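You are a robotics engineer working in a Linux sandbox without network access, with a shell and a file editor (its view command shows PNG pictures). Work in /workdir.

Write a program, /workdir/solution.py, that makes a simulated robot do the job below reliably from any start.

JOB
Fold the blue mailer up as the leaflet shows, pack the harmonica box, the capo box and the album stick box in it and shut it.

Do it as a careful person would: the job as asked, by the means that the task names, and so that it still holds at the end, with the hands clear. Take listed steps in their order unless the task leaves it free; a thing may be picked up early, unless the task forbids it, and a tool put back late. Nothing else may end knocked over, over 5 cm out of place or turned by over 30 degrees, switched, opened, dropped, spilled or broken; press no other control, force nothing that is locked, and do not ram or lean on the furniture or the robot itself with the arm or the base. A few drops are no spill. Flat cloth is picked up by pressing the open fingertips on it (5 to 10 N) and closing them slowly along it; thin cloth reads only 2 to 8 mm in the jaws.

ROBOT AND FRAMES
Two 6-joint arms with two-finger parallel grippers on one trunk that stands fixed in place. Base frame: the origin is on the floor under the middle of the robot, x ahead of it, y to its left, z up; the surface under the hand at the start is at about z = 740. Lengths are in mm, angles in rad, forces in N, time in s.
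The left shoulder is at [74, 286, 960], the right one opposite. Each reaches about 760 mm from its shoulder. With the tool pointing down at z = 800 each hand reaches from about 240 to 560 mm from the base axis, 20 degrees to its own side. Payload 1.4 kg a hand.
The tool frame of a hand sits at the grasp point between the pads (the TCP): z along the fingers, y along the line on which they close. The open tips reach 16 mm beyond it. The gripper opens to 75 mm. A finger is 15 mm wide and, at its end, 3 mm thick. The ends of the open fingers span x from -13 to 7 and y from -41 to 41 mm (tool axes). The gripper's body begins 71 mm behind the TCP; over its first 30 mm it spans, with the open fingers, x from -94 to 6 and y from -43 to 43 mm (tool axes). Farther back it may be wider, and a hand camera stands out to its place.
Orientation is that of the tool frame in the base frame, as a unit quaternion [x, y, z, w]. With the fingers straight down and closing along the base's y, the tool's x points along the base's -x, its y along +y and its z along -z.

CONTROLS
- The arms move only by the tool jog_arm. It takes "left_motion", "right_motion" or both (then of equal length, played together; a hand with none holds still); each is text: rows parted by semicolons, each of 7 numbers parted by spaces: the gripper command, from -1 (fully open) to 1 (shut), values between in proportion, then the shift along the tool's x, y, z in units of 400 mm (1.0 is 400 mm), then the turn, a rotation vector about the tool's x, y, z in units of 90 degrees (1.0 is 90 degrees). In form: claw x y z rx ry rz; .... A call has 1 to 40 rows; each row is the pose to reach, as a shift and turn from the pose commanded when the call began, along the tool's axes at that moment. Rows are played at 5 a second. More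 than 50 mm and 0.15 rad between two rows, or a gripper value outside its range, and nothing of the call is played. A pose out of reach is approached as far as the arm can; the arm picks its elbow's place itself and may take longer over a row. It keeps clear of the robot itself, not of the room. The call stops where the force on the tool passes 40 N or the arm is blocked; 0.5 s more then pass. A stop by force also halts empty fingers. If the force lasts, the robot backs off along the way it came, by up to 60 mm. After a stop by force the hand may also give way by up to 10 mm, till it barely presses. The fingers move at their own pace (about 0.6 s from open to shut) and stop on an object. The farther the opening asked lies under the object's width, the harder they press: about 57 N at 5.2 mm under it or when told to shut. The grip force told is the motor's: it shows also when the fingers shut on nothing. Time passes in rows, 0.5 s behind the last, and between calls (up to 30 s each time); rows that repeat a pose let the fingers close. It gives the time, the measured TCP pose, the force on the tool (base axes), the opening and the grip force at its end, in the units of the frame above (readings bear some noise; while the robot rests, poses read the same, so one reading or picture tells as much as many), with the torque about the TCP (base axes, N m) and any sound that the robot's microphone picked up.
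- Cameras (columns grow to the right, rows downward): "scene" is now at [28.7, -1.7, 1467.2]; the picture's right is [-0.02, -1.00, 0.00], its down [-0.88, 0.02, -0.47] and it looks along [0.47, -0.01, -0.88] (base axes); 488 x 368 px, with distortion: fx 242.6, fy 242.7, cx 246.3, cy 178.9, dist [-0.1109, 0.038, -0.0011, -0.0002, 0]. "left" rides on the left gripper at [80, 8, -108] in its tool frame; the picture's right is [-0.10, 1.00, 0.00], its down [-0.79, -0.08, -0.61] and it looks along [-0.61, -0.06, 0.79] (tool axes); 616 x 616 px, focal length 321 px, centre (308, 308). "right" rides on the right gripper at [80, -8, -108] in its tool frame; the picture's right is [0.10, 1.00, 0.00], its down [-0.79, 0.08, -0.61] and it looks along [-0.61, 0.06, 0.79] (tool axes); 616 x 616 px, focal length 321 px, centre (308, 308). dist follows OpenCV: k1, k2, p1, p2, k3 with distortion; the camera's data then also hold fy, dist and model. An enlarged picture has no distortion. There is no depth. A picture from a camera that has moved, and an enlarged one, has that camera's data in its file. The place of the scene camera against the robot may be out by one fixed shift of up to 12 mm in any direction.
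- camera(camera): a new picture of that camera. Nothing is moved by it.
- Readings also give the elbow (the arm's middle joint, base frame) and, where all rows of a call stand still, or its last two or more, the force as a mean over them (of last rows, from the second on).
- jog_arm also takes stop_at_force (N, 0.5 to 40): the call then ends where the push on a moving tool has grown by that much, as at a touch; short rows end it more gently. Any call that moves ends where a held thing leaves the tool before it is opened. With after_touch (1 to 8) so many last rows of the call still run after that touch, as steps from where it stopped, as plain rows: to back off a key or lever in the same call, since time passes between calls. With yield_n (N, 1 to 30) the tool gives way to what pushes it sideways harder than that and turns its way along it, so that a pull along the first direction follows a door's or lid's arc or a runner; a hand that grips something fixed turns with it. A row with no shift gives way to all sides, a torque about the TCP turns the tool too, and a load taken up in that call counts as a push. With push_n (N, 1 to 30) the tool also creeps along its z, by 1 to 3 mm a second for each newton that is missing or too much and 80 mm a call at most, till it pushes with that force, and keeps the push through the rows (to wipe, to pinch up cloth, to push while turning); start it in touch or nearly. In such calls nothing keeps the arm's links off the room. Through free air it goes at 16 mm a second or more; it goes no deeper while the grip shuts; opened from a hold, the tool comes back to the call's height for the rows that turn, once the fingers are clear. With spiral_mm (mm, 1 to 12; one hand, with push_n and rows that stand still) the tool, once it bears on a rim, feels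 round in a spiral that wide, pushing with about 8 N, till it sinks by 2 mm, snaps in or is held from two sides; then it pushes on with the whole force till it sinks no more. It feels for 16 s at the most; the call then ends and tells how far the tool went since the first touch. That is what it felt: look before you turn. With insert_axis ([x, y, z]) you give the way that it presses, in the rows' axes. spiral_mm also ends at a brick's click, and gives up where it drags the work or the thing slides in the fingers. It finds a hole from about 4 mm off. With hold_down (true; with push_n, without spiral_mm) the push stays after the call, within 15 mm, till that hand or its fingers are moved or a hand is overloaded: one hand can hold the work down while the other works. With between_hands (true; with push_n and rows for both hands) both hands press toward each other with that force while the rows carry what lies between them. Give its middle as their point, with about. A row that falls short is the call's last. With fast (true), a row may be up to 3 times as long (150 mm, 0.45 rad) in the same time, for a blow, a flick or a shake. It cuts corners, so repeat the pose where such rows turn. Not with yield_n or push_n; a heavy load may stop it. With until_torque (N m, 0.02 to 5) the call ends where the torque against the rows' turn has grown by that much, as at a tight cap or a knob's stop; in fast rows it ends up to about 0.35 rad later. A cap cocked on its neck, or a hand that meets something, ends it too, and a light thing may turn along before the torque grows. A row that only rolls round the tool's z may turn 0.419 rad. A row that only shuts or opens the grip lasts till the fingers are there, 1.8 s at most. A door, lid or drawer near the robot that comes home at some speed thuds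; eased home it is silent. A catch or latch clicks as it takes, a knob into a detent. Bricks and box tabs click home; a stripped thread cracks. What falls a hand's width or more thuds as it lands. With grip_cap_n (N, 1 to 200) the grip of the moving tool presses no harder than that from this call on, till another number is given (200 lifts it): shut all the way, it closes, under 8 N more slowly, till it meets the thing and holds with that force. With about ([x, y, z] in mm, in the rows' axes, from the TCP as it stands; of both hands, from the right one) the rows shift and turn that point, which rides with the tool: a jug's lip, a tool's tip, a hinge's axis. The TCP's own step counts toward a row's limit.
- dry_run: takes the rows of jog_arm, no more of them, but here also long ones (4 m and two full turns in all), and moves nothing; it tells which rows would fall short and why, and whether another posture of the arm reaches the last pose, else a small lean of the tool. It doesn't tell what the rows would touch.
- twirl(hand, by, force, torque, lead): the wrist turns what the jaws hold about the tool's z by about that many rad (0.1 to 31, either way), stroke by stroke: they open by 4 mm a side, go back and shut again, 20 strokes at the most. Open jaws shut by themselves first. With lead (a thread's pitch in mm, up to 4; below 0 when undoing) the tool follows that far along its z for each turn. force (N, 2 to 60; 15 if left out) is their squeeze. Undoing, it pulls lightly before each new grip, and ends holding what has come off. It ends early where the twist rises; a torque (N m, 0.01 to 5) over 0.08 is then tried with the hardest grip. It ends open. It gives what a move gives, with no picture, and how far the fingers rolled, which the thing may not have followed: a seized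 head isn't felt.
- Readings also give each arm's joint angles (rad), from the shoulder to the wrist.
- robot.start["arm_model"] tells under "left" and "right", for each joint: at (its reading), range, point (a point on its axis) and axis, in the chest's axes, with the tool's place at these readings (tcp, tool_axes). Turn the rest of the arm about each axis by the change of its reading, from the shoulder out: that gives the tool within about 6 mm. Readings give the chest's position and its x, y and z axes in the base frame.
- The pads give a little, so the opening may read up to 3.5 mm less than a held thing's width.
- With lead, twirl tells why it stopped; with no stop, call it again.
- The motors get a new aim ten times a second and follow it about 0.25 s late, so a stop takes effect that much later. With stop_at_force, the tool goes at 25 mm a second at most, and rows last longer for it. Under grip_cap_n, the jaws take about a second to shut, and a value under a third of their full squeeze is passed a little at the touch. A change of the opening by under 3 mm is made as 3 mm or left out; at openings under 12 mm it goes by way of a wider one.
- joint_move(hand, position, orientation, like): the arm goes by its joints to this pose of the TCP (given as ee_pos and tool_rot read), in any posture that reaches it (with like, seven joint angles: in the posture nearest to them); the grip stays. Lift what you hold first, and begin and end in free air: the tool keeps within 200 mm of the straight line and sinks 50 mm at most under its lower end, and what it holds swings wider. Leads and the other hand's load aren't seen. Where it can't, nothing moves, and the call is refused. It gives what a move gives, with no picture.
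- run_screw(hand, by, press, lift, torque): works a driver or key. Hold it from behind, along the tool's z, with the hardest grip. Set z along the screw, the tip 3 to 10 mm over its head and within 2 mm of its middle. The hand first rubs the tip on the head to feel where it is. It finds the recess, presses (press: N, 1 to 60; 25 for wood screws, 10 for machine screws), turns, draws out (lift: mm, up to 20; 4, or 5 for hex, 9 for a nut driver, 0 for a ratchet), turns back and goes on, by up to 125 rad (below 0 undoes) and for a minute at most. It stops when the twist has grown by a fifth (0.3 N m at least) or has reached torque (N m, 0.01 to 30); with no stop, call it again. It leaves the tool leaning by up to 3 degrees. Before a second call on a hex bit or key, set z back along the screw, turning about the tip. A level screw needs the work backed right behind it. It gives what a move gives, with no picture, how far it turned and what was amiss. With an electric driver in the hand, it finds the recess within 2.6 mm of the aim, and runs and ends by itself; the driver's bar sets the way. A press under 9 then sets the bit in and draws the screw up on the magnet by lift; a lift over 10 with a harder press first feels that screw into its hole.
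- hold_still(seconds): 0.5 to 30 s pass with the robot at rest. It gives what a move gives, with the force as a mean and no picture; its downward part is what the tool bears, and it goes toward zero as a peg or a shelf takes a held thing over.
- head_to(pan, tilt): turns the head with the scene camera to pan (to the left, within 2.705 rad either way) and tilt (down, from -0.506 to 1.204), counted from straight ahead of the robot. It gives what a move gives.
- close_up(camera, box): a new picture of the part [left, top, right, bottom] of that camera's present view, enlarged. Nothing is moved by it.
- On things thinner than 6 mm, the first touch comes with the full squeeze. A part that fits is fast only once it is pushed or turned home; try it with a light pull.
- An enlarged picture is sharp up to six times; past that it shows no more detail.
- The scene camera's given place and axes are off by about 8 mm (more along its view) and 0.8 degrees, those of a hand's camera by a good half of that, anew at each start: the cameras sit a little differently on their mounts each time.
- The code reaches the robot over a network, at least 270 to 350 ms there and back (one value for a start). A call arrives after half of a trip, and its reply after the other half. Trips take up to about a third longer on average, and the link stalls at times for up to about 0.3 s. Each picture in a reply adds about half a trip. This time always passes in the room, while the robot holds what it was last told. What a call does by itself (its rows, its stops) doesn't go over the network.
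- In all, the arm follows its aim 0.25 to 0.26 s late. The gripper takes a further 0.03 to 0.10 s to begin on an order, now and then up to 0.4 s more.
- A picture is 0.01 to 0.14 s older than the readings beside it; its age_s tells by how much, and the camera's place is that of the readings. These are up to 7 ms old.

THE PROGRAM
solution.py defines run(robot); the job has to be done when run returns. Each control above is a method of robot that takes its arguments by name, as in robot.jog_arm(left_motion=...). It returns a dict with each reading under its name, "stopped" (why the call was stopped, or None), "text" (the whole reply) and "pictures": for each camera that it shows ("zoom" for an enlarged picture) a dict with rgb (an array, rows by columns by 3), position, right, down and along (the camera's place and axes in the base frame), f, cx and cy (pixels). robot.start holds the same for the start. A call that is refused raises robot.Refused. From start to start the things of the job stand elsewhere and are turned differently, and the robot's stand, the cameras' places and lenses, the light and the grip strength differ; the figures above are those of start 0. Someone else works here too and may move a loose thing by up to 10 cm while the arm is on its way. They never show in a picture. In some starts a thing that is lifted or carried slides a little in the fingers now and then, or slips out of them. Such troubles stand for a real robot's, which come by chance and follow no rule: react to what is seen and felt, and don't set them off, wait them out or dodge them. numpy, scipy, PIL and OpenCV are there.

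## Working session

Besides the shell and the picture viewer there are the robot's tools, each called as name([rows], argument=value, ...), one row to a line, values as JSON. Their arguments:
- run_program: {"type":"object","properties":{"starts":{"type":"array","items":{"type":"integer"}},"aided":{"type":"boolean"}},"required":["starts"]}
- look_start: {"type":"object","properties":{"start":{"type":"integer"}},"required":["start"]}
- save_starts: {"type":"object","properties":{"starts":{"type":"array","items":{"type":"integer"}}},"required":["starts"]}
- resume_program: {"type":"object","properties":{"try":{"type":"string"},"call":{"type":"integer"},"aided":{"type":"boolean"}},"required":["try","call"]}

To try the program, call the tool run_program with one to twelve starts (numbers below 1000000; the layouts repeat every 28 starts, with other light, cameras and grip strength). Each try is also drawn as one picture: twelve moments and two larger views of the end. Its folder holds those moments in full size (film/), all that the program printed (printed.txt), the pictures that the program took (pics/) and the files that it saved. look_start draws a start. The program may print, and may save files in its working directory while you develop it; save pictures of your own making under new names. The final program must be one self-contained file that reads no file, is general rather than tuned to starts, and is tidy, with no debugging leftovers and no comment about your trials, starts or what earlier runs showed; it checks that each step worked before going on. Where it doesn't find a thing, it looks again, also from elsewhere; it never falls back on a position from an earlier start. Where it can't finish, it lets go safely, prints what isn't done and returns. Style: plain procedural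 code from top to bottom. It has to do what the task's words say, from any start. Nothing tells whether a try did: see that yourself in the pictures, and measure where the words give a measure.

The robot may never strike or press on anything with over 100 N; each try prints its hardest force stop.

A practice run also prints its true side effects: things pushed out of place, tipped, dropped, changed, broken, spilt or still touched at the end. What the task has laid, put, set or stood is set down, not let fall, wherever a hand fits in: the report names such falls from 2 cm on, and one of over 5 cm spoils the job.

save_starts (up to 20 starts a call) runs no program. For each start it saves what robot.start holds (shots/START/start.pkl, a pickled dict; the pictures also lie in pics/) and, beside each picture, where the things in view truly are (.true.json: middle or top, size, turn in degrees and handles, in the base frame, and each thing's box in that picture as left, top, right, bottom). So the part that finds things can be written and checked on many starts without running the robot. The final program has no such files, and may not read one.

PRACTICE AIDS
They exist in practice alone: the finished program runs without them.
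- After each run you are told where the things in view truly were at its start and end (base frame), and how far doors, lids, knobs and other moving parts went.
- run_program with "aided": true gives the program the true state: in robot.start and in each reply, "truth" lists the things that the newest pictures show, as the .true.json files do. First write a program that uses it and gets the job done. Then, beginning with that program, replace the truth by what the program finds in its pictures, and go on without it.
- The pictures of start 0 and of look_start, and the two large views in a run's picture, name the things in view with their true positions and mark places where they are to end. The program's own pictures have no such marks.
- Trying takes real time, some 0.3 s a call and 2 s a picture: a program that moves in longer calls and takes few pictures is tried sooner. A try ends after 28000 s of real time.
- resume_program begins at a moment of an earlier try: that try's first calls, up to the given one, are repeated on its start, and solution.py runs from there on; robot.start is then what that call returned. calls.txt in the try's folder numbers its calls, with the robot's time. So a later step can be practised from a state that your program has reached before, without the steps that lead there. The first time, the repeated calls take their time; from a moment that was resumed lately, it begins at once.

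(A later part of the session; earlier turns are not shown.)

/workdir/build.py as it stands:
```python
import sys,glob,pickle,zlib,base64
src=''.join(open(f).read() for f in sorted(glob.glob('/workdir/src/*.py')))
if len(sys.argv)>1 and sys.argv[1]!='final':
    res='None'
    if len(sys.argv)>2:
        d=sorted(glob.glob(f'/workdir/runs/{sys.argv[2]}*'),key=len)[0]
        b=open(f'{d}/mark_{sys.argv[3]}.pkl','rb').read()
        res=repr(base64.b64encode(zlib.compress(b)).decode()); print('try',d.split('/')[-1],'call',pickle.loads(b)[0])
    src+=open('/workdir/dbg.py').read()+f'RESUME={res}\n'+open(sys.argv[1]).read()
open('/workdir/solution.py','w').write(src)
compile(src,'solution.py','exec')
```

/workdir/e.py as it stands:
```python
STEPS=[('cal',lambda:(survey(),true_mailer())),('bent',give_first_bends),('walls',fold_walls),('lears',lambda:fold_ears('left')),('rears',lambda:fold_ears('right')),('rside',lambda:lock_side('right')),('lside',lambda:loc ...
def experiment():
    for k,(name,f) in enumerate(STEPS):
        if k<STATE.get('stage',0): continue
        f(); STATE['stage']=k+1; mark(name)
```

```bash
cd /workdir && cat src/f_shut.py src/g_main.py && cat dbg.py
```

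```text
# ---------------------------------------------------------------- wings, flap and lid

def on_wing(hand, angle, radius=52, newtons=0.0):
    """The shut fingertips on the outside of a wing of the lid."""
    side, name = SIDE_OF[hand], hand + " wing"
    lean = -90, -np.interp(angle, [90, 155], [55, 45]), np.interp(angle, [0, 90, 155], [18, 32, 50])
    u, v, z = folded(name, [side * (92 + radius), 192, -4], {**STATE["folds"], name: angle})
    return at((side * u, v, z), lean, force=newtons * np.array([-sin(angle), -cos(angle), 0]), mirror=side)


def before_wing(angle, radius=48, newtons=0.0):
    """The left hand's shut fingertips on the inside of the left wing."""
    spot = folded("left wing", [-92 - radius, 198, 5], {**STATE["folds"], "left wing": angle})
    return at(spot, (-90, 55, 42), force=(0, newtons, 0))


def flatten_wing(top):
    """Push the left wing back level with the lid, out of the way of the side that rises past it."""
    start = fold("left wing")
    go_to(left=before_wing(start + 5, 125))
    move(left=[before_wing(start + 20, 95), before_wing(start + 22)])
    follow(2, left=[before_wing(angle, 48, 1) for angle in (start, (start + top) / 2, top, top)])
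    call("hold_still", seconds=4)
    move(left=[before_wing(18), before_wing(18, 125)], step=20)
    park("left")
    STATE["folds"]["left wing"] = 2


def spare_for_wing(poses, hand):
    return reach_to_spare(poses, **{hand: [raised(on_wing(hand, 10, 110), 30), *(on_wing(hand, angle) for angle in (-22, 90, 155))]})


def fold_wing(hand, top):
    start = fold(hand + " wing")
    press_down(other(hand), 18)
    go_to(**{hand: raised(on_wing(hand, min(start + 10, 30), 110), 30)})
    move(**{hand: [on_wing(hand, min(start - 15, 30), 95), on_wing(hand, start - 22, 54)]})
    settle(hand, within=2)
    angles = np.r_[np.arange(start + 5, top - 6, 16), top, top]
    follow(4, **{hand: [on_wing(hand, angle, 52, np.clip((angle - start) / 10, 0, 2.4)) for angle in angles]})
    call("hold_still", seconds=6)
    move(**{hand: [*(on_wing(hand, *stage) for stage in ((120, 52, 1), (95,), (70,), (55, 60))),
                   at((190, 0, 170), (-90, -50, 20), mirror=SIDE_OF[hand])]})
    park(hand)
    press_down(other(hand))
    STATE["folds"][hand + " wing"] = 90


def on_flap(angle, grip, u=64, radius=32, newtons=0.0, lid=0.0):
    """The right hand's jaws round the flap, from its side."""
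    folds = {**STATE["folds"], "flap": angle, "lid": lid}
    return at(folded("flap", [u, 245.5 + radius, 0], folds), (0, fold("back") - 90 + lid + angle, 68), grip, force=-newtons * UP)


def spare_for_flap(poses):
    return reach_to_spare(poses, right=[on_flap(0, 40, 135, 45), on_flap(0, 40), on_flap(55, 0), on_flap(112, 0), on_flap(60, 25, 140, 55)])


def fold_flap(top):
    """Grip the flap, fold it far over while bearing down on the lid and let it spring back."""
    start, lid, rest = fold("flap"), fold("lid"), 0.66 * top - 12
    go_to(right=on_flap(start, 40, 135, 45, 0, lid))
    settle("right", within=2)
    move(right=on_flap(start, 40, lid=lid), step=20)
    settle("right", within=2)
    if pinch("right", 200):
        for angle in np.linspace(start, top, 6):
            insist("right", on_flap(angle, 0, newtons=4, lid=-min(angle - start, 40) / 10), rest=1)
        call("hold_still", seconds=6)
        move(right=[on_flap(angle, 0, newtons=2) for angle in np.linspace(top - 10, rest, 4)])
        start, lid = rest, 0
    move(right=on_flap(start, 25, lid=lid), rest=3)
    move(right=on_flap(start, 25, 140, 55, 0, lid), step=15)
    park("right")
    STATE["folds"].update(flap=start, lid=lid)


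# The way in which the flap is tucked in: lid angle, flap angle, the hand's tilt, its opening and its push.
TUCK = ((8, 80, 5, 50, 1.5), (16, 88, 5, 50, 2.5), (24, 96, 5, 47, 3), (32, 103, 5, 47, 3.5), (40, 109, 8, 49, 3.5),
        (46, 112, 12, 49, 3.5), (52, 112, 16, 49, 3.5), (58, 111, 20, 50, 3.5), (63, 108, 22, 54, 3.5), (67, 106, 24, 54, 3.5))


def astride_flap(hand, lid, flap, tilt, grip, newtons=0.0):
    """One fingertip on the flap and the other behind the lid, pushing toward the lid's hinge."""
    spot = folded("flap", [0, 287.5, -2.5], {**STATE["folds"], "lid": lid, "flap": flap})
    return at(spot, (0, tilt, 25), grip, 1, newtons * np.array([0, 0.8 * sin(lid), -cos(0.8 * lid)]), SIDE_OF[hand])


def on_lid(hand, lid, tilt=0, grip=72, newtons=3.0):
    spot = folded("lid", [0, 206, -2.5], {**STATE["folds"], "lid": lid})
    return at(spot, (0, tilt, 25), grip, -1, newtons * np.array([0, -cos(lid), -sin(lid)]), SIDE_OF[hand])


def spare_for_lid(poses, hand):
    return reach_to_spare(poses, **{hand: [raised(astride_flap(hand, 0, 60, 5, 50), 40), astride_flap(hand, *TUCK[-1]), on_lid(hand, 93)]})


def shut_lid(hand):
    """Bend the flap on while the lid goes down, so that it enters behind the front wall, and press the lid home."""
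    lid, flap = fold("lid"), fold("flap")
    if lid < 72:
        first = astride_flap(hand, lid, flap, 5, 50)
        go_to(**{hand: raised(first, 40)})
        move(**{hand: raised(first, 10)})
        settle(hand, within=1.5)
        stages = [(lid + 2, flap + 4, 5, 50, 0.5), *((max(angle, min(lid, 36)), *rest) for angle, *rest in TUCK if rest[0] > flap + 6)]
        follow(5, **{hand: [astride_flap(hand, *stage) for stage in stages]})
        move(**{hand: [on_lid(hand, 68, 15, 58), on_lid(hand, 69, 5)]}, step=5)
    else:
        go_to(**{hand: raised(on_lid(hand, lid), 50)})
    follow(6, **{hand: [on_lid(hand, angle) for angle in (74, 80, 85, 90, 92, 94) if angle > lid - 5]})
    call("hold_still", seconds=8)
    move(**{hand: on_lid(hand, 80, newtons=0)}, step=3)
    rise(hand)
    park(hand)


# ---------------------------------------------------------------- the job

WORK_AT = {"right": np.array([420.0, 170.0, -85.0]), "left": np.array([435.0, 90.0, -92.0])}


def far_from(goal, by=10):
    return np.abs((goal - STATE["mailer"]) * [1, 1, 3]).max() > by


def give_first_bends():
    """Loosen the panels that are lifted later, sliding the blank to where the hands reach them."""
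    needs = {name: lambda poses, name=name: np.max(list(ways_to_loosen(poses, name).values()), axis=0) for name in FLIPS}
    needs["back"] = lambda poses: np.minimum(spare_to_lift_back_wall(poses), np.maximum(*(spare_for_inner_wall(poses, h) for h in HANDS)))
    shifts, slid = dict.fromkeys(FLIPS, 1.0), 0
    for _ in range(24):
        look(*(name for name in FLIPS if fold(name)))
        left = [name for name in FLIPS if fold(name) < 9]
        ready = [name for name in left if needs[name](STATE["mailer"][None])[0] > 0]
        for jobs in filter(None, (left + ["back"], ready, left, left[:1] + ["back"], left[:1])):
            goal, spare = choose_pose([needs[job] for job in jobs])
            if spare > 0:
                break
        if spare > min(needs[job](STATE["mailer"][None])[0] for job in jobs) + 6 + 3 * slid and far_from(goal) and slid < 3:
            slide_flat(goal, SLIDE_SPOTS)
            park(*HANDS)
            slid += 1
        elif not left:
            return
        else:
            shifts[jobs[0]] = loosen(jobs[0], shifts[jobs[0]])
            slid = 0
    raise Trouble("the panels did not keep a first bend")


def overbent(name, aim, least, step, most):
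    """Fold with `step`, farther each time, till the fold keeps at least this angle."""
    for top in np.minimum(aim + np.arange(3) * 7, most):
        step(top)
        look(name)
        if fold(name) >= least:
            return
    if fold(name) < least - 8:
        raise Trouble(f"the {name} fold does not stay")


def stand_where(*needs):
    """Carry the mailer by an inner wall to where there is room for these needs."""
    for _ in range(3):
        goal = choose_pose(needs, WORK_AT["right"])[0]
        if not far_from(goal):
            return
        carry_by_side(goal)
        look()


def fold_walls():
    def front(poses):
        return np.min([spare_for_front_wall(poses), *(spare_for_hold(poses, hand) for hand in HANDS)], axis=0)

    overbent("back", 92, 42, lift_back_wall, 98)
    together = choose_pose([spare_for_back_wall, front], WORK_AT["right"])[1] > 0
    stand_where(spare_for_back_wall, *([front] if together else []))
    overbent("back", 150, 78, raise_back_wall, 156)
    stand_where(front)
    overbent("front", 140, 76, raise_front_wall, 150)


def fold_ears(hand):
    for end in ("back", "front"):
        def step(top):
            hold_with(other(hand), lambda poses: spare_for_ears(poses, hand), WORK_AT[hand])
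            fold_ear(hand, end, top)

        overbent(f"{hand} {end} ear", 140, 79, step, 150)


def lock_side(hand):
    def hold():
        hold_with(other(hand), lambda poses: spare_for_side(poses, hand), WORK_AT[hand])

    parts = [f"{hand} {part}" for part in ("outer", "top", "inner")]
    hold()
    if hand == "right" and fold("back") < 85:
        right_back_wall()
    for top in (-14, -24, -34):
        if hand == "left" and fold("left wing") > 6:
            flatten_wing(top)
            look("left wing")
    for _ in range(5):
        if fold(hand + " outer") < 30:
            raise_side(hand)
            look(hand + " outer", hand + " inner")
        elif roll_side(hand):
            STATE["folds"].update(dict.fromkeys([*parts, hand + " front ear", hand + " back ear"], 90))
            return
        else:
            STATE["folds"].update(zip(parts, (51, 37, 77)))
            look(hand + " outer")
        hold()
    raise Trouble(f"the {hand} side's tabs did not click home")


def pack():
    """Put each box into its berth, and look whether it is there."""
    STATE["packing"] = True
    for _ in range(14):
        park(*HANDS)
        look()
        left = unpacked()
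        if not left:
            return
        let_hold_go()
        lying = {name: box for name in left if (box := search_table(name))}
        if not lying:
            continue
        name, box = next(iter(lying.items()))
        if spare_for_packing(STATE["mailer"][None], name, box)[0] < 2:
            needs = [lambda poses, name=name: spare_for_packing(poses, name, lying[name]) for name in lying]
            needs = needs if choose_pose(needs)[1] > 4 else needs[:1]
            if far_from(choose_pose(needs)[0]):
                hold_with("right", lambda poses: np.min([need(poses) for need in needs], axis=0))
                let_hold_go()
                look()
        sighted = sight_box(name, box)
        if sighted and pick_box(*sighted):
            place_box(name, sighted[0])
        STATE.pop("set down at", None)
    raise Trouble(f"the {left[0]} box did not get into the mailer")


def fold_wings():
    for hand in HANDS:
        def step(top):
            hold_with(other(hand), lambda poses: spare_for_wing(poses, hand), WORK_AT[hand])
            fold_wing(hand, top)

        overbent(hand + " wing", 156, 86, step, 166)


def shut():
    def spare(poses):
        return np.minimum(spare_for_flap(poses), np.maximum(*(spare_for_lid(poses, hand) for hand in HANDS)))

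    hold_with("left", spare)
    let_hold_go()
    look()
    overbent("flap", 108, 52, fold_flap, 114)
    for _ in range(4):
        shut_lid(max(HANDS, key=lambda hand: spare_for_lid(STATE["mailer"][None], hand)[0]))
        STATE["folds"].update(lid=75, flap=66)
        look("lid")
        if fold("lid") > 86:
            return
    raise Trouble("the lid does not stay shut")


# ======== practice only
import pickle, base64, zlib, traceback, time
np.set_printoptions(precision=1, suppress=True, linewidth=220)
DBG = {'n': 0, 'out': [], 'truth': {}, 'log': [], 'views': []}
_call = call
def say(*a):
    DBG['out'].append(f"[{DBG['n']}] " + ' '.join(('%.1f' % x if isinstance(x, (float, np.floating)) else str(x)) for x in a))
def call(name, **kw):
    r = _call(name, **kw); DBG['n'] += 1
    if r.get('truth'): DBG['truth'] = {t['name']: t for t in r['truth']}
    for l in r['text'].split('\n'):
        if not l.startswith(('left_', 'right_', 'chest', 'head', 'clock', 'taken', 'left joints', 'right joints','stops so far')) and name not in ('close_up', 'camera'): say('  >>', l[:200])
    if r.get('stopped'): say('  >> STOP', r['stopped'])
    DBG['log'].append((DBG['n'], name, {h: (joints(h), STATE[h]['sent'], STATE[h]['goal'], opening(h)) for h in HANDS if h in STATE}, r.get('truth'), np.array(STATE.get('mailer',0)), {h: np.array(STATE['reading'].get(h+'_mean force',STATE['reading'][h+'_ft_force'])) for h in HANDS}))
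    return r
_scene_view, _hand_view = scene_view, hand_view
def keep(v):
    ok, b = cv2.imencode('.png', v['rgb'])
    DBG['views'].append(dict({k: x for k, x in v.items() if k != 'rgb'}, png=b, n=DBG['n'], truth=dict(DBG['truth']), mailer=np.array(STATE.get('mailer', 0)), folds=dict(STATE.get('folds', {})), arms={h: (true_chain(h, joints(h)), opening(h)) for h in HANDS}))
    return v
def scene_view(points=None): return keep(_scene_view(points))
def hand_view(hand): return keep(_hand_view(hand))
def local(p):
    x, y, yaw = STATE['mailer']; return (np.asarray(p, float) - [x, y, TABLE]) @ turn(UP, yaw)
def true_mailer():
    T = DBG['truth']
    if 'blue mailer' not in T: return None
    b = T['blue mailer']; m = np.array([b['centre'][0], b['centre'][1], b['yaw']])
    if 'true0' not in STATE: STATE['true0'] = (m, np.array(STATE['mailer']))
    t0, m0 = STATE['true0']
    d = turn(UP, m0[2] - t0[2])[:2, :2] @ (m[:2] - t0[:2])
    return np.r_[m0[:2] + d, m0[2] + m[2] - t0[2]]
def ang(only=None):
    T = DBG['truth']; s = ' '.join(f"{k}={t['now']:.0f}" for k, t in sorted((''.join(w[0] for w in n[12:].split()), t) for n, t in T.items() if 'now' in t) if abs(t['now']) > 0.5 and (only is None or k in only))
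    m = true_mailer()
    if m is not None:
        b = T['blue mailer']; d = np.r_[local([m[0], m[1], 0])[:2], m[2] - STATE['mailer'][2]]
        if np.abs(d).max() > 1.4 or b['tilt']: s += f" | off {d.round().astype(int)} tilt {b['tilt']} z{b['centre'][2]:.0f}"
    return s
def tip(h):
    p, R = pose(h); return local(p + R @ TIP)
def rp(h, *tag):
    p, R = pose(h); pa, Ra = aim(h); r = STATE['reading']
    F = np.array(r.get(h + '_mean force', r[h + '_ft_force'])) @ turn(UP, STATE['mailer'][2])
    m = STATE.pop('miss', 0)
    say(*tag, h[0], 'tip', tip(h), 'err', local(p + R @ TIP) - local(pa + Ra @ TIP), 'F', F.round().astype(int), f"op {opening(h):.0f}", ('MISS %.0f' % m) if m > 1 else '', '|', ang())
def mark(name):
    st = {k: v for k, v in STATE.items() if k not in ('robot', 'reading')}
    st['scene'] = {k: v for k, v in st['scene'].items() if k != 'rgb'}
    pickle.dump((DBG['n'], st), open(f'mark_{name}.pkl', 'wb')); say('MARK', name)
def snap(u=0, v=0, z=30, r=130):
    return scene_view(place([[u + a * r, v + b * r * .7, z] for a in (-1, 1) for b in (-1, 1)]))
def run(robot):
    try:
        if RESUME:
            DBG['n'], st = pickle.loads(zlib.decompress(base64.b64decode(RESUME)))
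            STATE.clear(); STATE.update(st); STATE.update(robot=robot, reading=robot.start)
            for h in HANDS: STATE[h].setdefault('usual',np.array([STATE[h]['play'],STATE[h]['bias']])); STATE[h].setdefault('presses with',TIP)
            call('hold_still', seconds=0.5)
        else:
            begin(robot)
        experiment()
    except BaseException:
        say(traceback.format_exc()); print(traceback.format_exc()[-600:])
    finally:
        open('out.txt', 'w').write('\n'.join(DBG['out']) + '\n')
        pickle.dump((DBG['log'], DBG['views']), open('log.pkl', 'wb'))
def ftip(h,f):
    p,R=pose(h); return local(p+R@(TIP+[0,f*(opening(h)/2+1),0]))
def upd():
    m=true_mailer()
    if m is not None: STATE['mailer']=m
def now(n): return DBG['truth'].get('blue mailer '+n,{}).get('now',-99)
_rise=rise
def rise(*hands,**k):
    if STATE.get('verbose'):
        for h in hands: rp(h,'before rise')
    _rise(*hands,**k)

_lack=lack
def lack(h):
    l=_lack(h)
    if STATE.get('verbose'):
        say('   ',h[0],'tip',tip(h).round().astype(int),'lack',(l@turn(UP,STATE['mailer'][2])).round().astype(int),'ff',STATE[h]['force']@turn(UP,STATE['mailer'][2]),'op %.0f'%opening(h),ang(STATE['verbose']) if h==STATE.get('vh',h) else '')
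    return l
FN={'front wall':'front','back wall':'back','lid':'lid','tuck flap':'flap'}
for _s in ('left','right'):
    FN.update({f'{_s} front ear':f'{_s} front ear',f'{_s} back ear':f'{_s} back ear',f'{_s} outer wall':f'{_s} outer',f'{_s} wall top':f'{_s} top',f'{_s} inner wall':f'{_s} inner',f'{_s} lid wing':f'{_s} wing'})
_call2=call
def call(name,**kw):
    r=_call2(name,**kw)
    for t in r.get('truth') or []:
        if 'now' in t and t['name'][12:] in FN: STATE.setdefault('seen',{})[FN[t['name'][12:]]]=t['now']
    return r
def upd():
    m=true_mailer()
    if m is not None: STATE['mailer']=m
    STATE['folds']=dict(STATE.get('seen',{}))
def need(ok,what):
    if not ok: raise Trouble(what)
def ang(only=None):
    T = DBG['truth']; s = ' '.join(f"{k}={t['now']:.0f}" for k, t in sorted((''.join(w[0] for w in n[12:].split()), t) for n, t in T.items() if 'now' in t) if (abs(t['now']) > 2.5 if only is None else k in only))
    m = true_mailer()
    if m is not None:
        b = T['blue mailer']; d = np.r_[local([m[0], m[1], 0])[:2], m[2] - STATE['mailer'][2]]
        if np.abs(d).max() > 1.9 or b['tilt']: s += f" | off {d.round().astype(int)} tilt {b['tilt']}"
    return s

_look,_fit=look,fit_mailer
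def short(n): return ''.join(w[0] for w in n.split()) if ' ' in n else n
def fit_mailer(view,ranges,slack):
    q=_fit(view,ranges,slack); m=true_mailer(); seen=STATE.get('seen',{})
    DBG['views'][-1].update(ranges=ranges,fit=(np.array(STATE['mailer']),dict(STATE['folds']),q),seen=dict(seen),true=m,joints2={h:joints(h) for h in HANDS})
    M=STATE['mailer']
    say('look q=%.1f (%.0f,%.0f,%.0f)'%(q,M[0],M[1],M[2]+90),'err',(M-m) if m is not None else '?',' '.join('%s=%.0f%+.0f'%(short(k),seen.get(k,0),fold(k)-seen.get(k,0)) for k in ranges))
    return q
def traced(name,marks=False):
    f=globals()[name]
    def g(*a,**k):
        if marks: mark(f"{name}_{DBG['n']}")
        say('==',name,*[x for x in a if not callable(x) and not isinstance(x,dict) and np.size(x)<4],'t=%.0f'%STATE['reading']['clock'])
        r=f(*a,**k); m=STATE.pop('miss',0)
        say('  end',name,r if isinstance(r,(bool,float,list,np.floating,np.bool_)) else '','MISS %.0f'%m if m>2 else '',ang()); return r
    globals()[name]=g
for _n in ('slide_flat','loosen','lift_back_wall','raise_back_wall','carry_by_side','raise_front_wall','take_hold','fold_ear','right_back_wall','raise_side','roll_side','carry','fold_wing','fold_flap','shut_lid','pick_box','place_box','flatten_wing','sight_box','unpacked'):
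    if _n in globals(): traced(_n)

def boxes():
    out=[]
    for n in SIZES:
        t=DBG['truth'].get(n+' box')
        if t:
            c=np.array(t['centre'],float)
            if 'true0' in STATE:
                t0,m0=STATE['true0']; c[:2]=m0[:2]+turn(UP,m0[2]-t0[2])[:2,:2]@(c[:2]-t0[:2]); y=t['yaw']+m0[2]-t0[2]
            else: y=t['yaw']
            out.append(f"{n[:4]} {local(c).round().astype(int)} y{(y-STATE['mailer'][2]+90)%180-90:.0f} t{t['tilt']}")
    return ' | '.join(out)
_see=see_in_jaws
def see_in_jaws(name,box):
    b=box['held'].copy(); _see(name,box); say('held',b,'->',box['held'],'op',opening('right'),boxes())
_place=place_box
def place_box(name,box):
    _place(name,box); say('placed',boxes())
_sight=sight_box
def sight_box(name,box):
    r=_sight(name,box); say('sighted',r and local(r[0]['middle']),r and (r[0]['heading']-STATE['mailer'][2]+90)%180-90,boxes()); return r
```

```bash
cd /workdir && python3 build.py e.py 063 packed && cat src/a_arm.py
```

```text
try 063_start0 call 663
"""Fold the blue mailer, pack the three boxes and shut it.

Lengths are in mm and angles in degrees unless a name says otherwise.  The mailer's
frame has its origin on the table under the middle of the floor panel, u to the
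right along its long side, v toward its back wall and z up.
"""
import cv2
import numpy as np
from scipy.ndimage import map_coordinates
from scipy.optimize import least_squares
from scipy.spatial import cKDTree
from scipy.spatial.distance import cdist
from scipy.spatial.transform import Rotation

TABLE = 740.0
HANDS = ("left", "right")
SIDE_OF = {"left": -1, "right": 1}
JOINTS = [0, 1, 3, 4, 5, 6]
OPEN = 75.0
TIP = np.array([1.0, 0.0, 16.0])
PALM = np.array([6.0, 0.0, -71.0])
WRIST = np.array([-44.1, 0.0, -166.3])
UP = np.array([0.0, 0.0, 1.0])
STIFFNESS = np.array([80.0, 80.0, 80.0, 12.0, 12.0, 12.0])  # N m per rad
SAG = np.array([0.0, 1.0, 2.1, 7.3, 14.0, 2.0]) / 1000  # rad per N m, beyond the readings
PLAY = np.array([7, 22, 13, 12, 12, 11]) / 1000  # rad by which friction holds each joint back
BACKLASH = np.array([2.9, 1.3, 0.4, 0.3, 0.3, 1.1]) / 1000  # rad
PARKED = np.array([-0.65, 0.15, 1.6, 1.3, 1.57, -0.5])
STATE = {}


class Trouble(Exception):
    """A step of the job could not be done."""


# ---------------------------------------------------------------- geometry

def unit(v):
    v = np.asarray(v, float)
    return v / np.linalg.norm(v)


def spin(vector):
    """Rotation matrix of a rotation vector in radians."""
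    return cv2.Rodrigues(np.asarray(vector, float))[0]


def spin_of(matrix):
    """Rotation vector of a rotation matrix."""
    return Rotation.from_matrix(matrix).as_rotvec()


def turn(axis, degrees):
    return spin(unit(axis) * np.radians(degrees))


def sin(degrees):
    return np.sin(np.radians(degrees))


def cos(degrees):
    return np.cos(np.radians(degrees))


def axes(pointing, closing):
    """Tool axes with the fingers along `pointing` and the jaws closing along `closing`."""
    z = unit(pointing)
    y = unit(np.asarray(closing, float) - z * np.dot(closing, z))
    return np.column_stack([np.cross(y, z), y, z])


# ---------------------------------------------------------------- the arms

def call(name, **arguments):
    reply = getattr(STATE["robot"], name)(**arguments)
    if "left_ee_pos" in reply:
        STATE["reading"] = reply
        STATE["clicks"] += sum(line.count("click") for line in reply["text"].splitlines() if line.startswith("heard"))
    return reply


def motors(hand):
    return np.array(STATE["reading"][hand + "_joint angles"])[JOINTS]


def joints(hand):
    return motors(hand) - BACKLASH * STATE[hand]["way"]


def opening(hand):
    return STATE["reading"][hand + "_opening"]


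def set_up_arm(hand, start):
    model = start["arm_model"][hand]
    chest = np.array(start["chest position"])
    axis = np.array(model["axis"])[JOINTS]
    arm = STATE[hand] = {
        "at": np.array(model["at"])[JOINTS],
        "range": np.array(model["range"])[JOINTS],
        "point": np.array(model["point"])[JOINTS] + chest,
        "axis": axis / np.linalg.norm(axis, axis=1)[:, None],
        "tcp": np.array(model["tcp"]) + chest,
        "tool": Rotation.from_matrix(np.array(model["tool_axes"]).T).as_matrix(),
        "errors": np.zeros(18),
        "usual": np.array([PLAY, np.zeros(6)]),
        "play": PLAY,
        "bias": np.zeros(6),
        "way": np.zeros(6),
        "grip": OPEN,
        "force": np.zeros(3),
        "lags": [],
        "presses with": TIP,
    }
    arm.update(goal=motors(hand), sent=motors(hand))


def chain(hand, q):
    """Tool pose, joint points and joint axes as the motors' readings give them."""
    arm = STATE[hand]
    rotation, shift, points, directions = np.eye(3), np.zeros(3), [], []
    for point, axis, angle in zip(arm["point"], arm["axis"], q - arm["at"]):
        points.append(rotation @ point + shift)
        directions.append(rotation @ axis)
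        step = spin(axis * angle)
        shift = shift + rotation @ (point - step @ point)
        rotation = rotation @ step
    return rotation @ arm["tcp"] + shift, rotation @ arm["tool"], np.array(points), np.array(directions)


def true_chain(hand, q, errors=None):
    """The same with the arm's sag and its calibrated joint offsets and mounting error."""
    errors = STATE[hand]["errors"] if errors is None else errors
    p, tool, points, directions = chain(hand, q + errors[:6])
    arms = 1.2 * (p + tool @ [-35, 0, -110] - points)  # kg mm about each joint
    arms[1:3] += 0.95 * points[3] + 0.45 * points[2] - 1.4 * points[1:3]
    arms[1] += 0.6 * (points[2] - points[1])
    sag = (SAG * 0.00981 * (arms[:, 0] * directions[:, 1] - arms[:, 1] * directions[:, 0]))[:, None] * directions
    p, tool = p + np.cross(sag, p - points).sum(0), spin(sag.sum(0)) @ tool
    lean, foot = spin(errors[9:12]), points[0]
    return (lean @ (p - foot) + foot + errors[6:9], lean @ tool,
            (points - foot) @ lean.T + foot + errors[6:9], directions @ lean.T)


def pose(hand):
    """Where the tool is now."""
    return true_chain(hand, joints(hand))[:2]


def aim(hand):
    """Where the tool was last asked to be."""
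    return true_chain(hand, STATE[hand]["goal"])[:2]


def rough_angles(hand, p, tool):
    """Joint angles for arrays of tool poses in closed form, and how many mm of reach they leave to spare."""
    arm, side = STATE[hand], SIDE_OF[hand]
    x, y, z = (p + tool @ WRIST - arm["errors"][6:9] - arm["point"][0]).T
    azimuth = np.arctan2(y, x)
    pitch, yaw, roll = (Rotation.from_rotvec(-azimuth[:, None] * UP) * Rotation.from_matrix(tool)).as_euler("YXZ").T
    pitch %= 2 * np.pi
    out, high = np.hypot(x, y) - 20 - 74 * np.sin(pitch), z - 41 - 74 * np.cos(pitch)
    span = np.hypot(out, high)
    bend = np.arccos(np.clip((span ** 2 - 264 ** 2 - 252.2 ** 2) / (2 * 264 * 252.2), -1, 0.99))
    shoulder = np.arctan2(out, high) - np.arctan2(252.2 * np.sin(bend), 264 + 252.2 * np.cos(bend))
    q = np.column_stack([side * azimuth, shoulder, bend + 0.24, pitch - shoulder - bend - 0.24,
                         np.pi / 2 + side * yaw, side * roll]) - arm["errors"][:6]
    to_limits = np.minimum(q - arm["range"][:, 0], arm["range"][:, 1] - q).min(1)
    return q, np.minimum(514 - span, 150 * (to_limits - 0.04))


def solve(hand, p, tool, q=None, margin=0.04):
    """Joint angles for a tool pose, and by how many mm they miss it."""
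    low, high = STATE[hand]["range"].T + [[margin], [-margin]]
    low[2] = 0.33
    q = np.clip(rough_angles(hand, p[None], tool[None])[0][0] if q is None else q, low, high)
    for _ in range(40):
        at, now, points, directions = true_chain(hand, q)
        miss = np.r_[p - at, 100 * spin_of(tool @ now.T)]
        if np.linalg.norm(miss) < 0.05:
            break
        jacobian = np.vstack([np.cross(directions, at - points).T, 100 * directions.T])
        step = np.linalg.solve(jacobian.T @ jacobian + 20 * np.eye(6), jacobian.T @ miss)
        free = ~(((q <= low) & (step < 0)) | ((q >= high) & (step > 0)))
        if not free.all():
            jacobian = jacobian * free
            step = np.linalg.solve(jacobian.T @ jacobian + 20 * np.eye(6), jacobian.T @ miss)
        if np.abs(step).max() < 1e-4:
            break
        q = np.clip(q + step * min(1, 0.4 / np.abs(step).max()), low, high)
    return q, np.linalg.norm(miss)


def swing(hand, q):
    """Go by the joints; this also tells the robot's own aim afresh."""
    arm = STATE[hand]
    p, tool = chain(hand, q)[:2]
    call("joint_move", hand=hand, position=p.tolist(),
         orientation=Rotation.from_matrix(tool).as_quat().tolist(), like=np.insert(q, 2, 0).tolist())
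    arm.update(goal=q.copy(), sent=q.copy(), way=np.zeros(6), force=np.zeros(3))


def take_up_aims(reply, moving):
    """After a call that was cut short, start afresh from where the arms are; a hand that held on presses again."""
    for hand in HANDS:
        if "commanded pose is now the measured one" in reply["text"]:
            STATE[hand].update(sent=motors(hand), way=np.zeros(6))
            if hand in moving:
                STATE[hand].update(goal=joints(hand), force=np.zeros(3))
        elif hand in moving:
            swing(hand, motors(hand))
    for hand in HANDS:
        arm = STATE[hand]
        if hand not in moving and arm["force"].any():
            play({hand: [(arm["goal"], arm["grip"], arm["force"])]})


def in_short_steps(aims):
    """Aims of (joint angles, opening) for one hand or both, with as many put between them as a row's limits need."""
    aims = {hand: [(STATE[hand]["sent"], None), *part] for hand, part in aims.items()}
    rows = {hand: [] for hand in aims}
    for k in range(1, len(next(iter(aims.values())))):
        parts = 1
        for hand in aims:
            (p0, tool0), (p1, tool1) = (chain(hand, aims[hand][i][0])[:2] for i in (k - 1, k))
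            need = max(np.linalg.norm(p1 - p0) / 44, np.linalg.norm(spin_of(tool0.T @ tool1)) / 0.135)
            parts = max(parts, int(np.ceil(need)))
        for hand in aims:
            (q0, _), (q1, grip) = aims[hand][k - 1:k + 1]
            rows[hand] += [(q0 + (q1 - q0) * (i + 1) / parts, grip) for i in range(parts)]
    return rows


def send(aims, **options):
    """Play aims of (joint angles, opening) for one hand or both; True if all were played."""
    rows = in_short_steps(aims)
    count = len(next(iter(rows.values())))
    for first in range(0, count, 40):
        motions = {}
        for hand, part in rows.items():
            p0, tool0 = chain(hand, STATE[hand]["sent"])[:2]
            lines = []
            for q, grip in part[first:first + 40]:
                p, tool = chain(hand, q)[:2]
                row = [1 - 2 * grip / OPEN, *(tool0.T @ (p - p0) / 400), *(spin_of(tool0.T @ tool) / (np.pi / 2))]
                lines.append(" ".join("%.5f" % x for x in row))
            motions[hand + "_motion"] = ";".join(lines)
            STATE[hand].update(sent=q, grip=grip)
        reply = call("jog_arm", **motions, **options)
        if reply["stopped"] or "out of reach" in reply["text"]:
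            take_up_aims(reply, rows)
            return False
    return True


def levers(hand, q):
    """How far the point that presses goes for each radian of each joint, and the joints' axes."""
    p, tool, points, directions = true_chain(hand, q)
    return np.cross(directions, p + tool @ STATE[hand]["presses with"] - points), directions


def strain(hand, q, force):
    """How far the joints' aims must lie beyond them for the fingertips to give this force.

    The force is cut down where the tool would trail its aim so far that the arm counts as blocked.
    """
    if not force.any():
        return np.zeros(6)
    lever, directions = levers(hand, q)
    give = lever @ force / 1000 / STIFFNESS
    return give * min(1, 0.27 / np.linalg.norm(give @ directions))


def play(paths, rest=2, **options):
    """Follow paths of (joint angles, opening, force), leading each joint by its friction play."""
    aims = {hand: [] for hand in paths}
    for hand, path in paths.items():
        arm = STATE[hand]
        for q, grip, force in path:
            way = np.clip(arm["way"] + (q - arm["goal"]) / 0.002, -1, 1)
            led = q + strain(hand, q, force) + way * arm["play"] + arm["bias"]
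            aims[hand].append((np.clip(led, arm["range"][:, 0] + 0.01, arm["range"][:, 1] - 0.01), grip))
            arm.update(goal=q, way=way, force=force)
    return send({hand: part + part[-1:] * rest for hand, part in aims.items()}, **options)


def move(left=None, right=None, step=35.0, rest=2, **options):
    """Go in straight lines through waypoints (place, axes, opening, force); None keeps a value."""
    ways = {hand: way if isinstance(way, list) else [way]
            for hand, way in zip(HANDS, (left, right)) if way is not None}
    last = {hand: (*aim(hand), STATE[hand]["grip"], STATE[hand]["force"]) for hand in ways}
    angles = {hand: STATE[hand]["goal"] for hand in ways}
    paths = {hand: [] for hand in ways}
    for k in range(max(len(way) for way in ways.values())):
        ahead, count = {}, 1
        for hand, way in ways.items():
            given = (*way[min(k, len(way) - 1)], None, None, None)
            ahead[hand] = [old if new is None else new for old, new in zip(last[hand], given)]
            shift = np.linalg.norm(ahead[hand][0] - last[hand][0])
            twist = np.linalg.norm(spin_of(last[hand][1].T @ ahead[hand][1]))
            press = np.linalg.norm(ahead[hand][3] - last[hand][3])
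            count = max(count, int(np.ceil(max(shift / step, twist / 0.115, press / 4) - 0.02)))
        for hand in ways:
            (p0, tool0, _, force0), (p1, tool1, grip, force1) = last[hand], ahead[hand]
            twist = spin_of(tool0.T @ tool1)
            for share in np.arange(1, count + 1) / count:
                angles[hand], miss = solve(hand, p0 + (p1 - p0) * share, tool0 @ spin(twist * share), angles[hand])
                STATE["miss"] = max(STATE.get("miss", 0), miss)
                paths[hand].append((angles[hand], min(grip, OPEN), force0 + (force1 - force0) * share))
        last = ahead
    return play(paths, rest, **options)


def lack(hand):
    """How far the fingertips are short of their aim."""
    (p, tool), (p_aim, tool_aim) = pose(hand), aim(hand)
    return p_aim - p + (tool_aim - tool) @ TIP


def follow(most=8.0, level=False, **ways):
    """Go through waypoints against a resistance, adding the force that it turns out to need.

    `most` limits that force; with `level` the push downward is left as it is given.
    """
    mask = np.array([1, 1, not level])
    extra = {hand: np.zeros(3) for hand in ways}
    for stage in zip(*ways.values()):
        if not move(**{hand: (*w[:3], w[3] + extra[hand]) for hand, w in zip(ways, stage)}, step=14, rest=1):
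            return False
        for hand in ways:
            lever = levers(hand, STATE[hand]["goal"])[0]
            give = lever.T @ (lever / STIFFNESS[:, None]) / 1000
            extra[hand] += 0.7 * mask * np.linalg.solve(give + 0.5 * np.eye(3), mask * lack(hand))
            extra[hand] *= min(1, most / (np.linalg.norm(extra[hand]) + 1e-9))
    return True


def travel(left=None, right=None, rest=2):
    """Go by the joints to (joint angles, opening), both hands together."""
    goals = {hand: goal for hand, goal in zip(HANDS, (left, right)) if goal is not None}
    for hand in goals:
        STATE[hand]["play"], STATE[hand]["bias"] = STATE[hand]["usual"].copy()
    count = 1 + int(max(np.abs(q - STATE[hand]["goal"]).max() for hand, (q, _) in goals.items()) / 0.09)
    return play({hand: [(STATE[hand]["goal"] + (q - STATE[hand]["goal"]) * (i + 1) / count, grip, np.zeros(3))
                        for i in range(count)] for hand, (q, grip) in goals.items()}, rest)


def settle(*hands, within=1.0, tries=3):
    """In free air, work off what the tools still lack of their aims, and lead the joints that much more from here on."""
    for attempt in range(tries + 1):
        rows = {}
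        for hand in hands:
            arm = STATE[hand]
            short = np.clip(arm["goal"] - joints(hand), -0.02, 0.02)
            arm["play"] = np.clip(arm["play"] + arm["way"] * short / 2, 0, 0.05)
            arm["bias"] = np.clip(arm["bias"] + np.abs(arm["way"]) * short / 2, -0.03, 0.03)
            if np.linalg.norm(lack(hand)) > within and attempt < tries:
                arm["way"] = np.where(np.abs(short) > 0.0015, np.sign(short), arm["way"])
                led = arm["goal"] + arm["way"] * arm["play"] + arm["bias"]
                rows[hand] = [(np.clip(led, arm["range"][:, 0] + 0.01, arm["range"][:, 1] - 0.01), arm["grip"])] * 3
        if not rows:
            return
        send(rows)
        hands = list(rows)


def note_lag(hand):
    """Learn the joints' friction play from where a free move has come to rest."""
    arm = STATE[hand]
    arm["lags"].append((arm["way"].copy(), arm["sent"] - joints(hand)))
    way, lag = (np.array(column) for column in zip(*arm["lags"]))
    for j in range(6):
        used = np.abs(way[:, j]) > 0.99
        rows = np.vstack([np.column_stack([way[used, j], np.ones(used.sum())]), [[0.5, 0], [0, 0.7]]])
        fit = np.linalg.lstsq(rows, np.r_[lag[used, j], 0.5 * PLAY[j], 0], rcond=None)[0]
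        arm["usual"][:, j] = np.clip(fit, [0, -0.012], [0.04, 0.012])
```

resume_program(try="063_start0", call=663, aided=true)

```text
start 0: the program ran to its end; ended at 1797 s after 186 calls; force stops 0; side effects: none; picture: runs/064_start0/film.png
truly, at the start (base frame, mm): blue mailer middle [405.0, 129.0, 741.0], turned -77.0 degrees; harmonica box middle [435.0, -346.0, 756.0], turned 162.0 degrees; blue mailer inside top [409.0, 130.0, 743.0], turned -77.0 degrees; capo box middle [457.0, -277.0, 756.0], turned 162.0 degrees; album stick box middle [479.0, -209.0, 756.0], turned 162.0 degrees; blue mailer front wall middle [312.0, 107.0, 741.0], turned to 0.0 degrees (shut 90.0, open 0.0); blue mailer right front ear middle [342.0, -15.0, 741.0], turned to -0.0 degrees (shut 90.0, open 0.0); order board middle [457.0, -277.0, 744.0], turned 162.0 degrees; blue mailer right inner wall middle [455.0, -84.0, 741.0], turned to 0.0 degrees (shut 90.0, open 0.0); blue mailer right wall top middle [446.0, -46.0, 741.0], turned to 0.0 degrees (shut 90.0, open 0.0); blue mailer left front ear middle [284.0, 231.0, 741.0], turned to -0.0 degrees (shut 90.0, open 0.0); blue mailer right outer wall middle [437.0, -7.0, 741.0], turned to -0.0 degrees (shut 90.0, open 0.0); blue mailer left outer wall middle [373.0, 265.0, 741.0], turned to -0.0 degrees (shut 90.0, open 0.0); blue mailer back wall middle [498.0, 151.0, 741.0], turned to -0.0 degrees (shut 90.0, open 0.0); blue mailer right back ear middle [525.0, 28.0, 741.0], turned to 0.0 degrees (shut 90.0, open 0.0); blue mailer left wall top middle [364.0, 304.0, 741.0], turned to 0.0 degrees (shut 90.0, open 0.0)
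truly, at the end (base frame, mm): blue mailer middle [411.0, 214.0, 741.0], turned -84.0 degrees; blue mailer left wall top middle [401.0, 314.0, 815.0], turned to 89.1 degrees (shut 90.0, open 0.0); blue mailer left outer wall middle [400.0, 317.0, 778.0], turned to 89.6 degrees (shut 90.0, open 0.0); blue mailer left inner wall middle [401.0, 310.0, 779.0], turned to 90.4 degrees (shut 90.0, open 0.0); blue mailer left lid wing middle [403.0, 304.0, 785.0], turned to 93.9 degrees (shut 90.0, open 0.0); blue mailer lid middle [411.0, 214.0, 812.0], turned to 91.3 degrees (shut 90.0, open 0.0); blue mailer front wall middle [352.0, 208.0, 778.0], turned to 89.3 degrees (shut 90.0, open 0.0); blue mailer tuck flap middle [355.0, 209.0, 777.0], turned to 88.4 degrees (shut 90.0, open 0.0); purple mini plug middle [542.0, 607.0, 754.0], turned 90.0 degrees; red mini plug middle [542.0, 639.0, 754.0], turned 90.0 degrees; order board middle [457.0, -277.0, 744.0], turned 162.0 degrees; blue mailer back wall middle [469.0, 220.0, 778.0], turned to 91.0 degrees (shut 90.0, open 0.0); green mini plug middle [542.0, 671.0, 754.0], turned 90.0 degrees; blue mailer right wall top middle [421.0, 115.0, 815.0], turned to 88.5 degrees (shut 90.0, open 0.0); blue mailer right lid wing middle [421.0, 125.0, 785.0], turned to 93.7 degrees (shut 90.0, open 0.0)
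truly, parts that move: blue mailer front wall turns from 90 (shut) to 0 (open) degrees: 0 at the start, 0 to 90.3 on the way, 89.3 at the end; blue mailer right front ear turns from 90 (shut) to 0 (open) degrees: -0 at the start, -0 to 89.5 on the way, 89.5 at the end; blue mailer right inner wall turns from 90 (shut) to 0 (open) degrees: 0 at the start, 0 to 90.8 on the way, 90.8 at the end; blue mailer right wall top turns from 90 (shut) to 0 (open) degrees: 0 at the start, 0 to 88.9 on the way, 88.5 at the end; blue mailer left front ear turns from 90 (shut) to 0 (open) degrees: -0 at the start, -0 to 89.5 on the way, 89.5 at the end; blue mailer right outer wall turns from 90 (shut) to 0 (open) degrees: -0 at the start, -0 to 89.6 on the way, 89.6 at the end; blue mailer left outer wall turns from 90 (shut) to 0 (open) degrees: -0 at the start, -0 to 89.6 on the way, 89.6 at the end; blue mailer back wall turns from 90 (shut) to 0 (open) degrees: -0 at the start, -0 to 91.1 on the way, 91 at the end
Traceback (most recent call last):
  File "solution.py", line 2126, in run
    experiment()
    ~~~~~~~~~~^^
  File "solution.py", line 2217, in experiment
    f(); STATE['stage']=k+1; mark(name)
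    ~^^
  File "solution.py", line 2062, in shut
    raise Trouble("the lid does not stay shut")
<run_path>.Trouble: the lid does not stay shut
```

```bash
cd /workdir && grep -v STOP runs/064_start0/out.txt | cut -c1-170 | head -90
```

```text
[664] == take_hold right t=1412
[665] look q=0.1 (369,36,-29) err [ 1.6 -1.1  0.1] lid=1+3
[679]   end take_hold   bw=90 fw=88 lbe=90 liw=90 low=90 lwt=89 rfe=90 row=90 rwt=89
[680] look q=0.2 (370,35,-29) err [ 1.5 -1.7  0.8] lid=1+3
[680] == carry right [430.  95. -90.] t=1438
[683]   end carry   bw=90 fw=89 lbe=90 liw=90 low=90 lwt=89 rfe=90 row=90 rwt=89
[685] look q=0.0 (431,95,-0) err [ 2.6 -0.2  0.5] lid=0+3
[685] == fold_wing left 156 t=1447
[705]   end fold_wing   bw=89 fw=88 lbe=90 lfe=90 liw=90 low=90 lwt=89 rfe=90 row=90 rwt=89 | off [-1 -3 -1] tilt 0
[706] look q=0.0 (431,96,-0) err [ 2.5 -0.6  0.2] lid=-2+2 lw=94-0
[710] == take_hold left t=1498
[711] look q=0.0 (431,96,-1) err [ 2.3 -0.2 -0.2] lid=-2+2 lw=94+0
[721]   end take_hold   bw=89 fw=89 lbe=90 liw=90 llw=94 low=90 lwt=89 rfe=90 riw=91 rwt=89
[722] look q=0.0 (431,97,-1) err [ 1.9  0.3 -0.7] lid=-1+2 lw=94-0
[722] == carry left [420. 170. -85.] t=1518
[727]   end carry   bw=89 fw=89 lbe=90 liw=90 llw=94 low=90 lwt=89 rfe=90 riw=91 rwt=89 | off [ 1 -5  0] tilt 0
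[729] look q=0.0 (418,171,5) err [ 1.8  1.7 -0.7] lid=-1+2 lw=94-0
[729] == fold_wing right 156 t=1530
[749]   end fold_wing   bw=89 fw=89 lbe=90 liw=90 llw=94 low=90 lwt=89 rfe=90 row=90 rwt=89 | off [ 1 -3  1] tilt 0
[750] look q=0.1 (417,171,6) err [2.1 2.  0.2] lid=-2+1 lw=94+0 rw=94-2
[750] MARK wings
[750] == carry left [400. 215. -85.] t=1571
[753]   end carry   bw=89 fw=89 lbe=90 liw=90 llw=94 low=90 lwt=89 rfe=90 row=90 rwt=88 | off [ 2 -1  0] tilt 0
[755] look q=0.1 (400,215,5) err [ 1.9  2.1 -0.4] lid=-1+2 lw=94+0 rw=94-2
[760] look q=0.1 (401,215,5) err [ 2.5  1.6 -0.6] lid=-1+2 lw=94+0 rw=94-1
[760] == fold_flap 108 t=1591
[781]   end fold_flap   fw=89 lbe=90 liw=90 llw=94 low=90 lwt=89 tf=58 | off [1 5 1] tilt 0
[782] look q=0.0 (408,215,6) err [1.8 0.8 0.2] lid=1+4 flap=58-2 lw=94+0 rw=94-1
[782] == shut_lid left t=1642
[807]   end shut_lid   fw=89 l=91 lbe=90 liw=90 llw=94 low=90 lwt=89 tf=88 | off [ 1 -7  1] tilt 0
[808] look q=0.5 (399,213,6) err [-2.6  0.2 -0.2] lid=91-16 flap=88-15 lw=94+0 rw=94-2
[808] == shut_lid left t=1693
[819]   end shut_lid   fw=89 l=91 lbe=90 lfe=90 liw=90 llw=94 low=90 lwt=89 tf=88 | off [0 3 0] tilt 0
[820] look q=10.8 (403,214,6) err [ 1.4  1.3 -0.3] lid=91-96 flap=88-22 lw=94+3 rw=94-3
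[821] look q=16.0 (403,215,6) err [ 1.9  1.6 -0. ] lid=91+178 flap=88-22 lw=94+0 rw=94-2
[822] look q=1.3 (399,213,6) err [-2.   0.4 -0.2] lid=91-16 flap=88-14 lw=94+0 rw=94-2
[822] == shut_lid left t=1725
[833]   end shut_lid   bw=91 fw=89 l=91 lbe=90 liw=90 llw=94 low=90 lwt=89 tf=88
[834] look q=4.1 (403,214,6) err [ 1.6  1.2 -0.2] lid=91+137 flap=88-22 lw=94+0 rw=94-2
[835] look q=1.5 (401,214,6) err [-0.3  0.9 -0.1] lid=91-16 flap=88-17 lw=94+0 rw=94-2
[835] == shut_lid left t=1760
[846]   end shut_lid   bw=91 fw=89 l=91 lbe=90 liw=90 llw=94 low=90 lwt=89 tf=88
[847] look q=9.3 (403,214,6) err [ 1.6  1.2 -0.3] lid=91+155 flap=88-22 lw=94+0 rw=94-2
[848] look q=17.0 (403,214,6) err [1.8 1.4 0. ] lid=91+184 flap=88-22 lw=94+0 rw=94-2
[849] look q=1.6 (399,214,6) err [-2.   0.5 -0.4] lid=91-17 flap=88-22 lw=94+0 rw=94-2
[849] Traceback (most recent call last):
  File "solution.py", line 2126, in run
    experiment()
    ~~~~~~~~~~^^
  File "solution.py", line 2217, in experiment
    f(); STATE['stage']=k+1; mark(name)
    ~^^
  File "solution.py", line 2062, in shut
    raise Trouble("the lid does not stay shut")
<run_path>.Trouble: the lid does not stay shut
```

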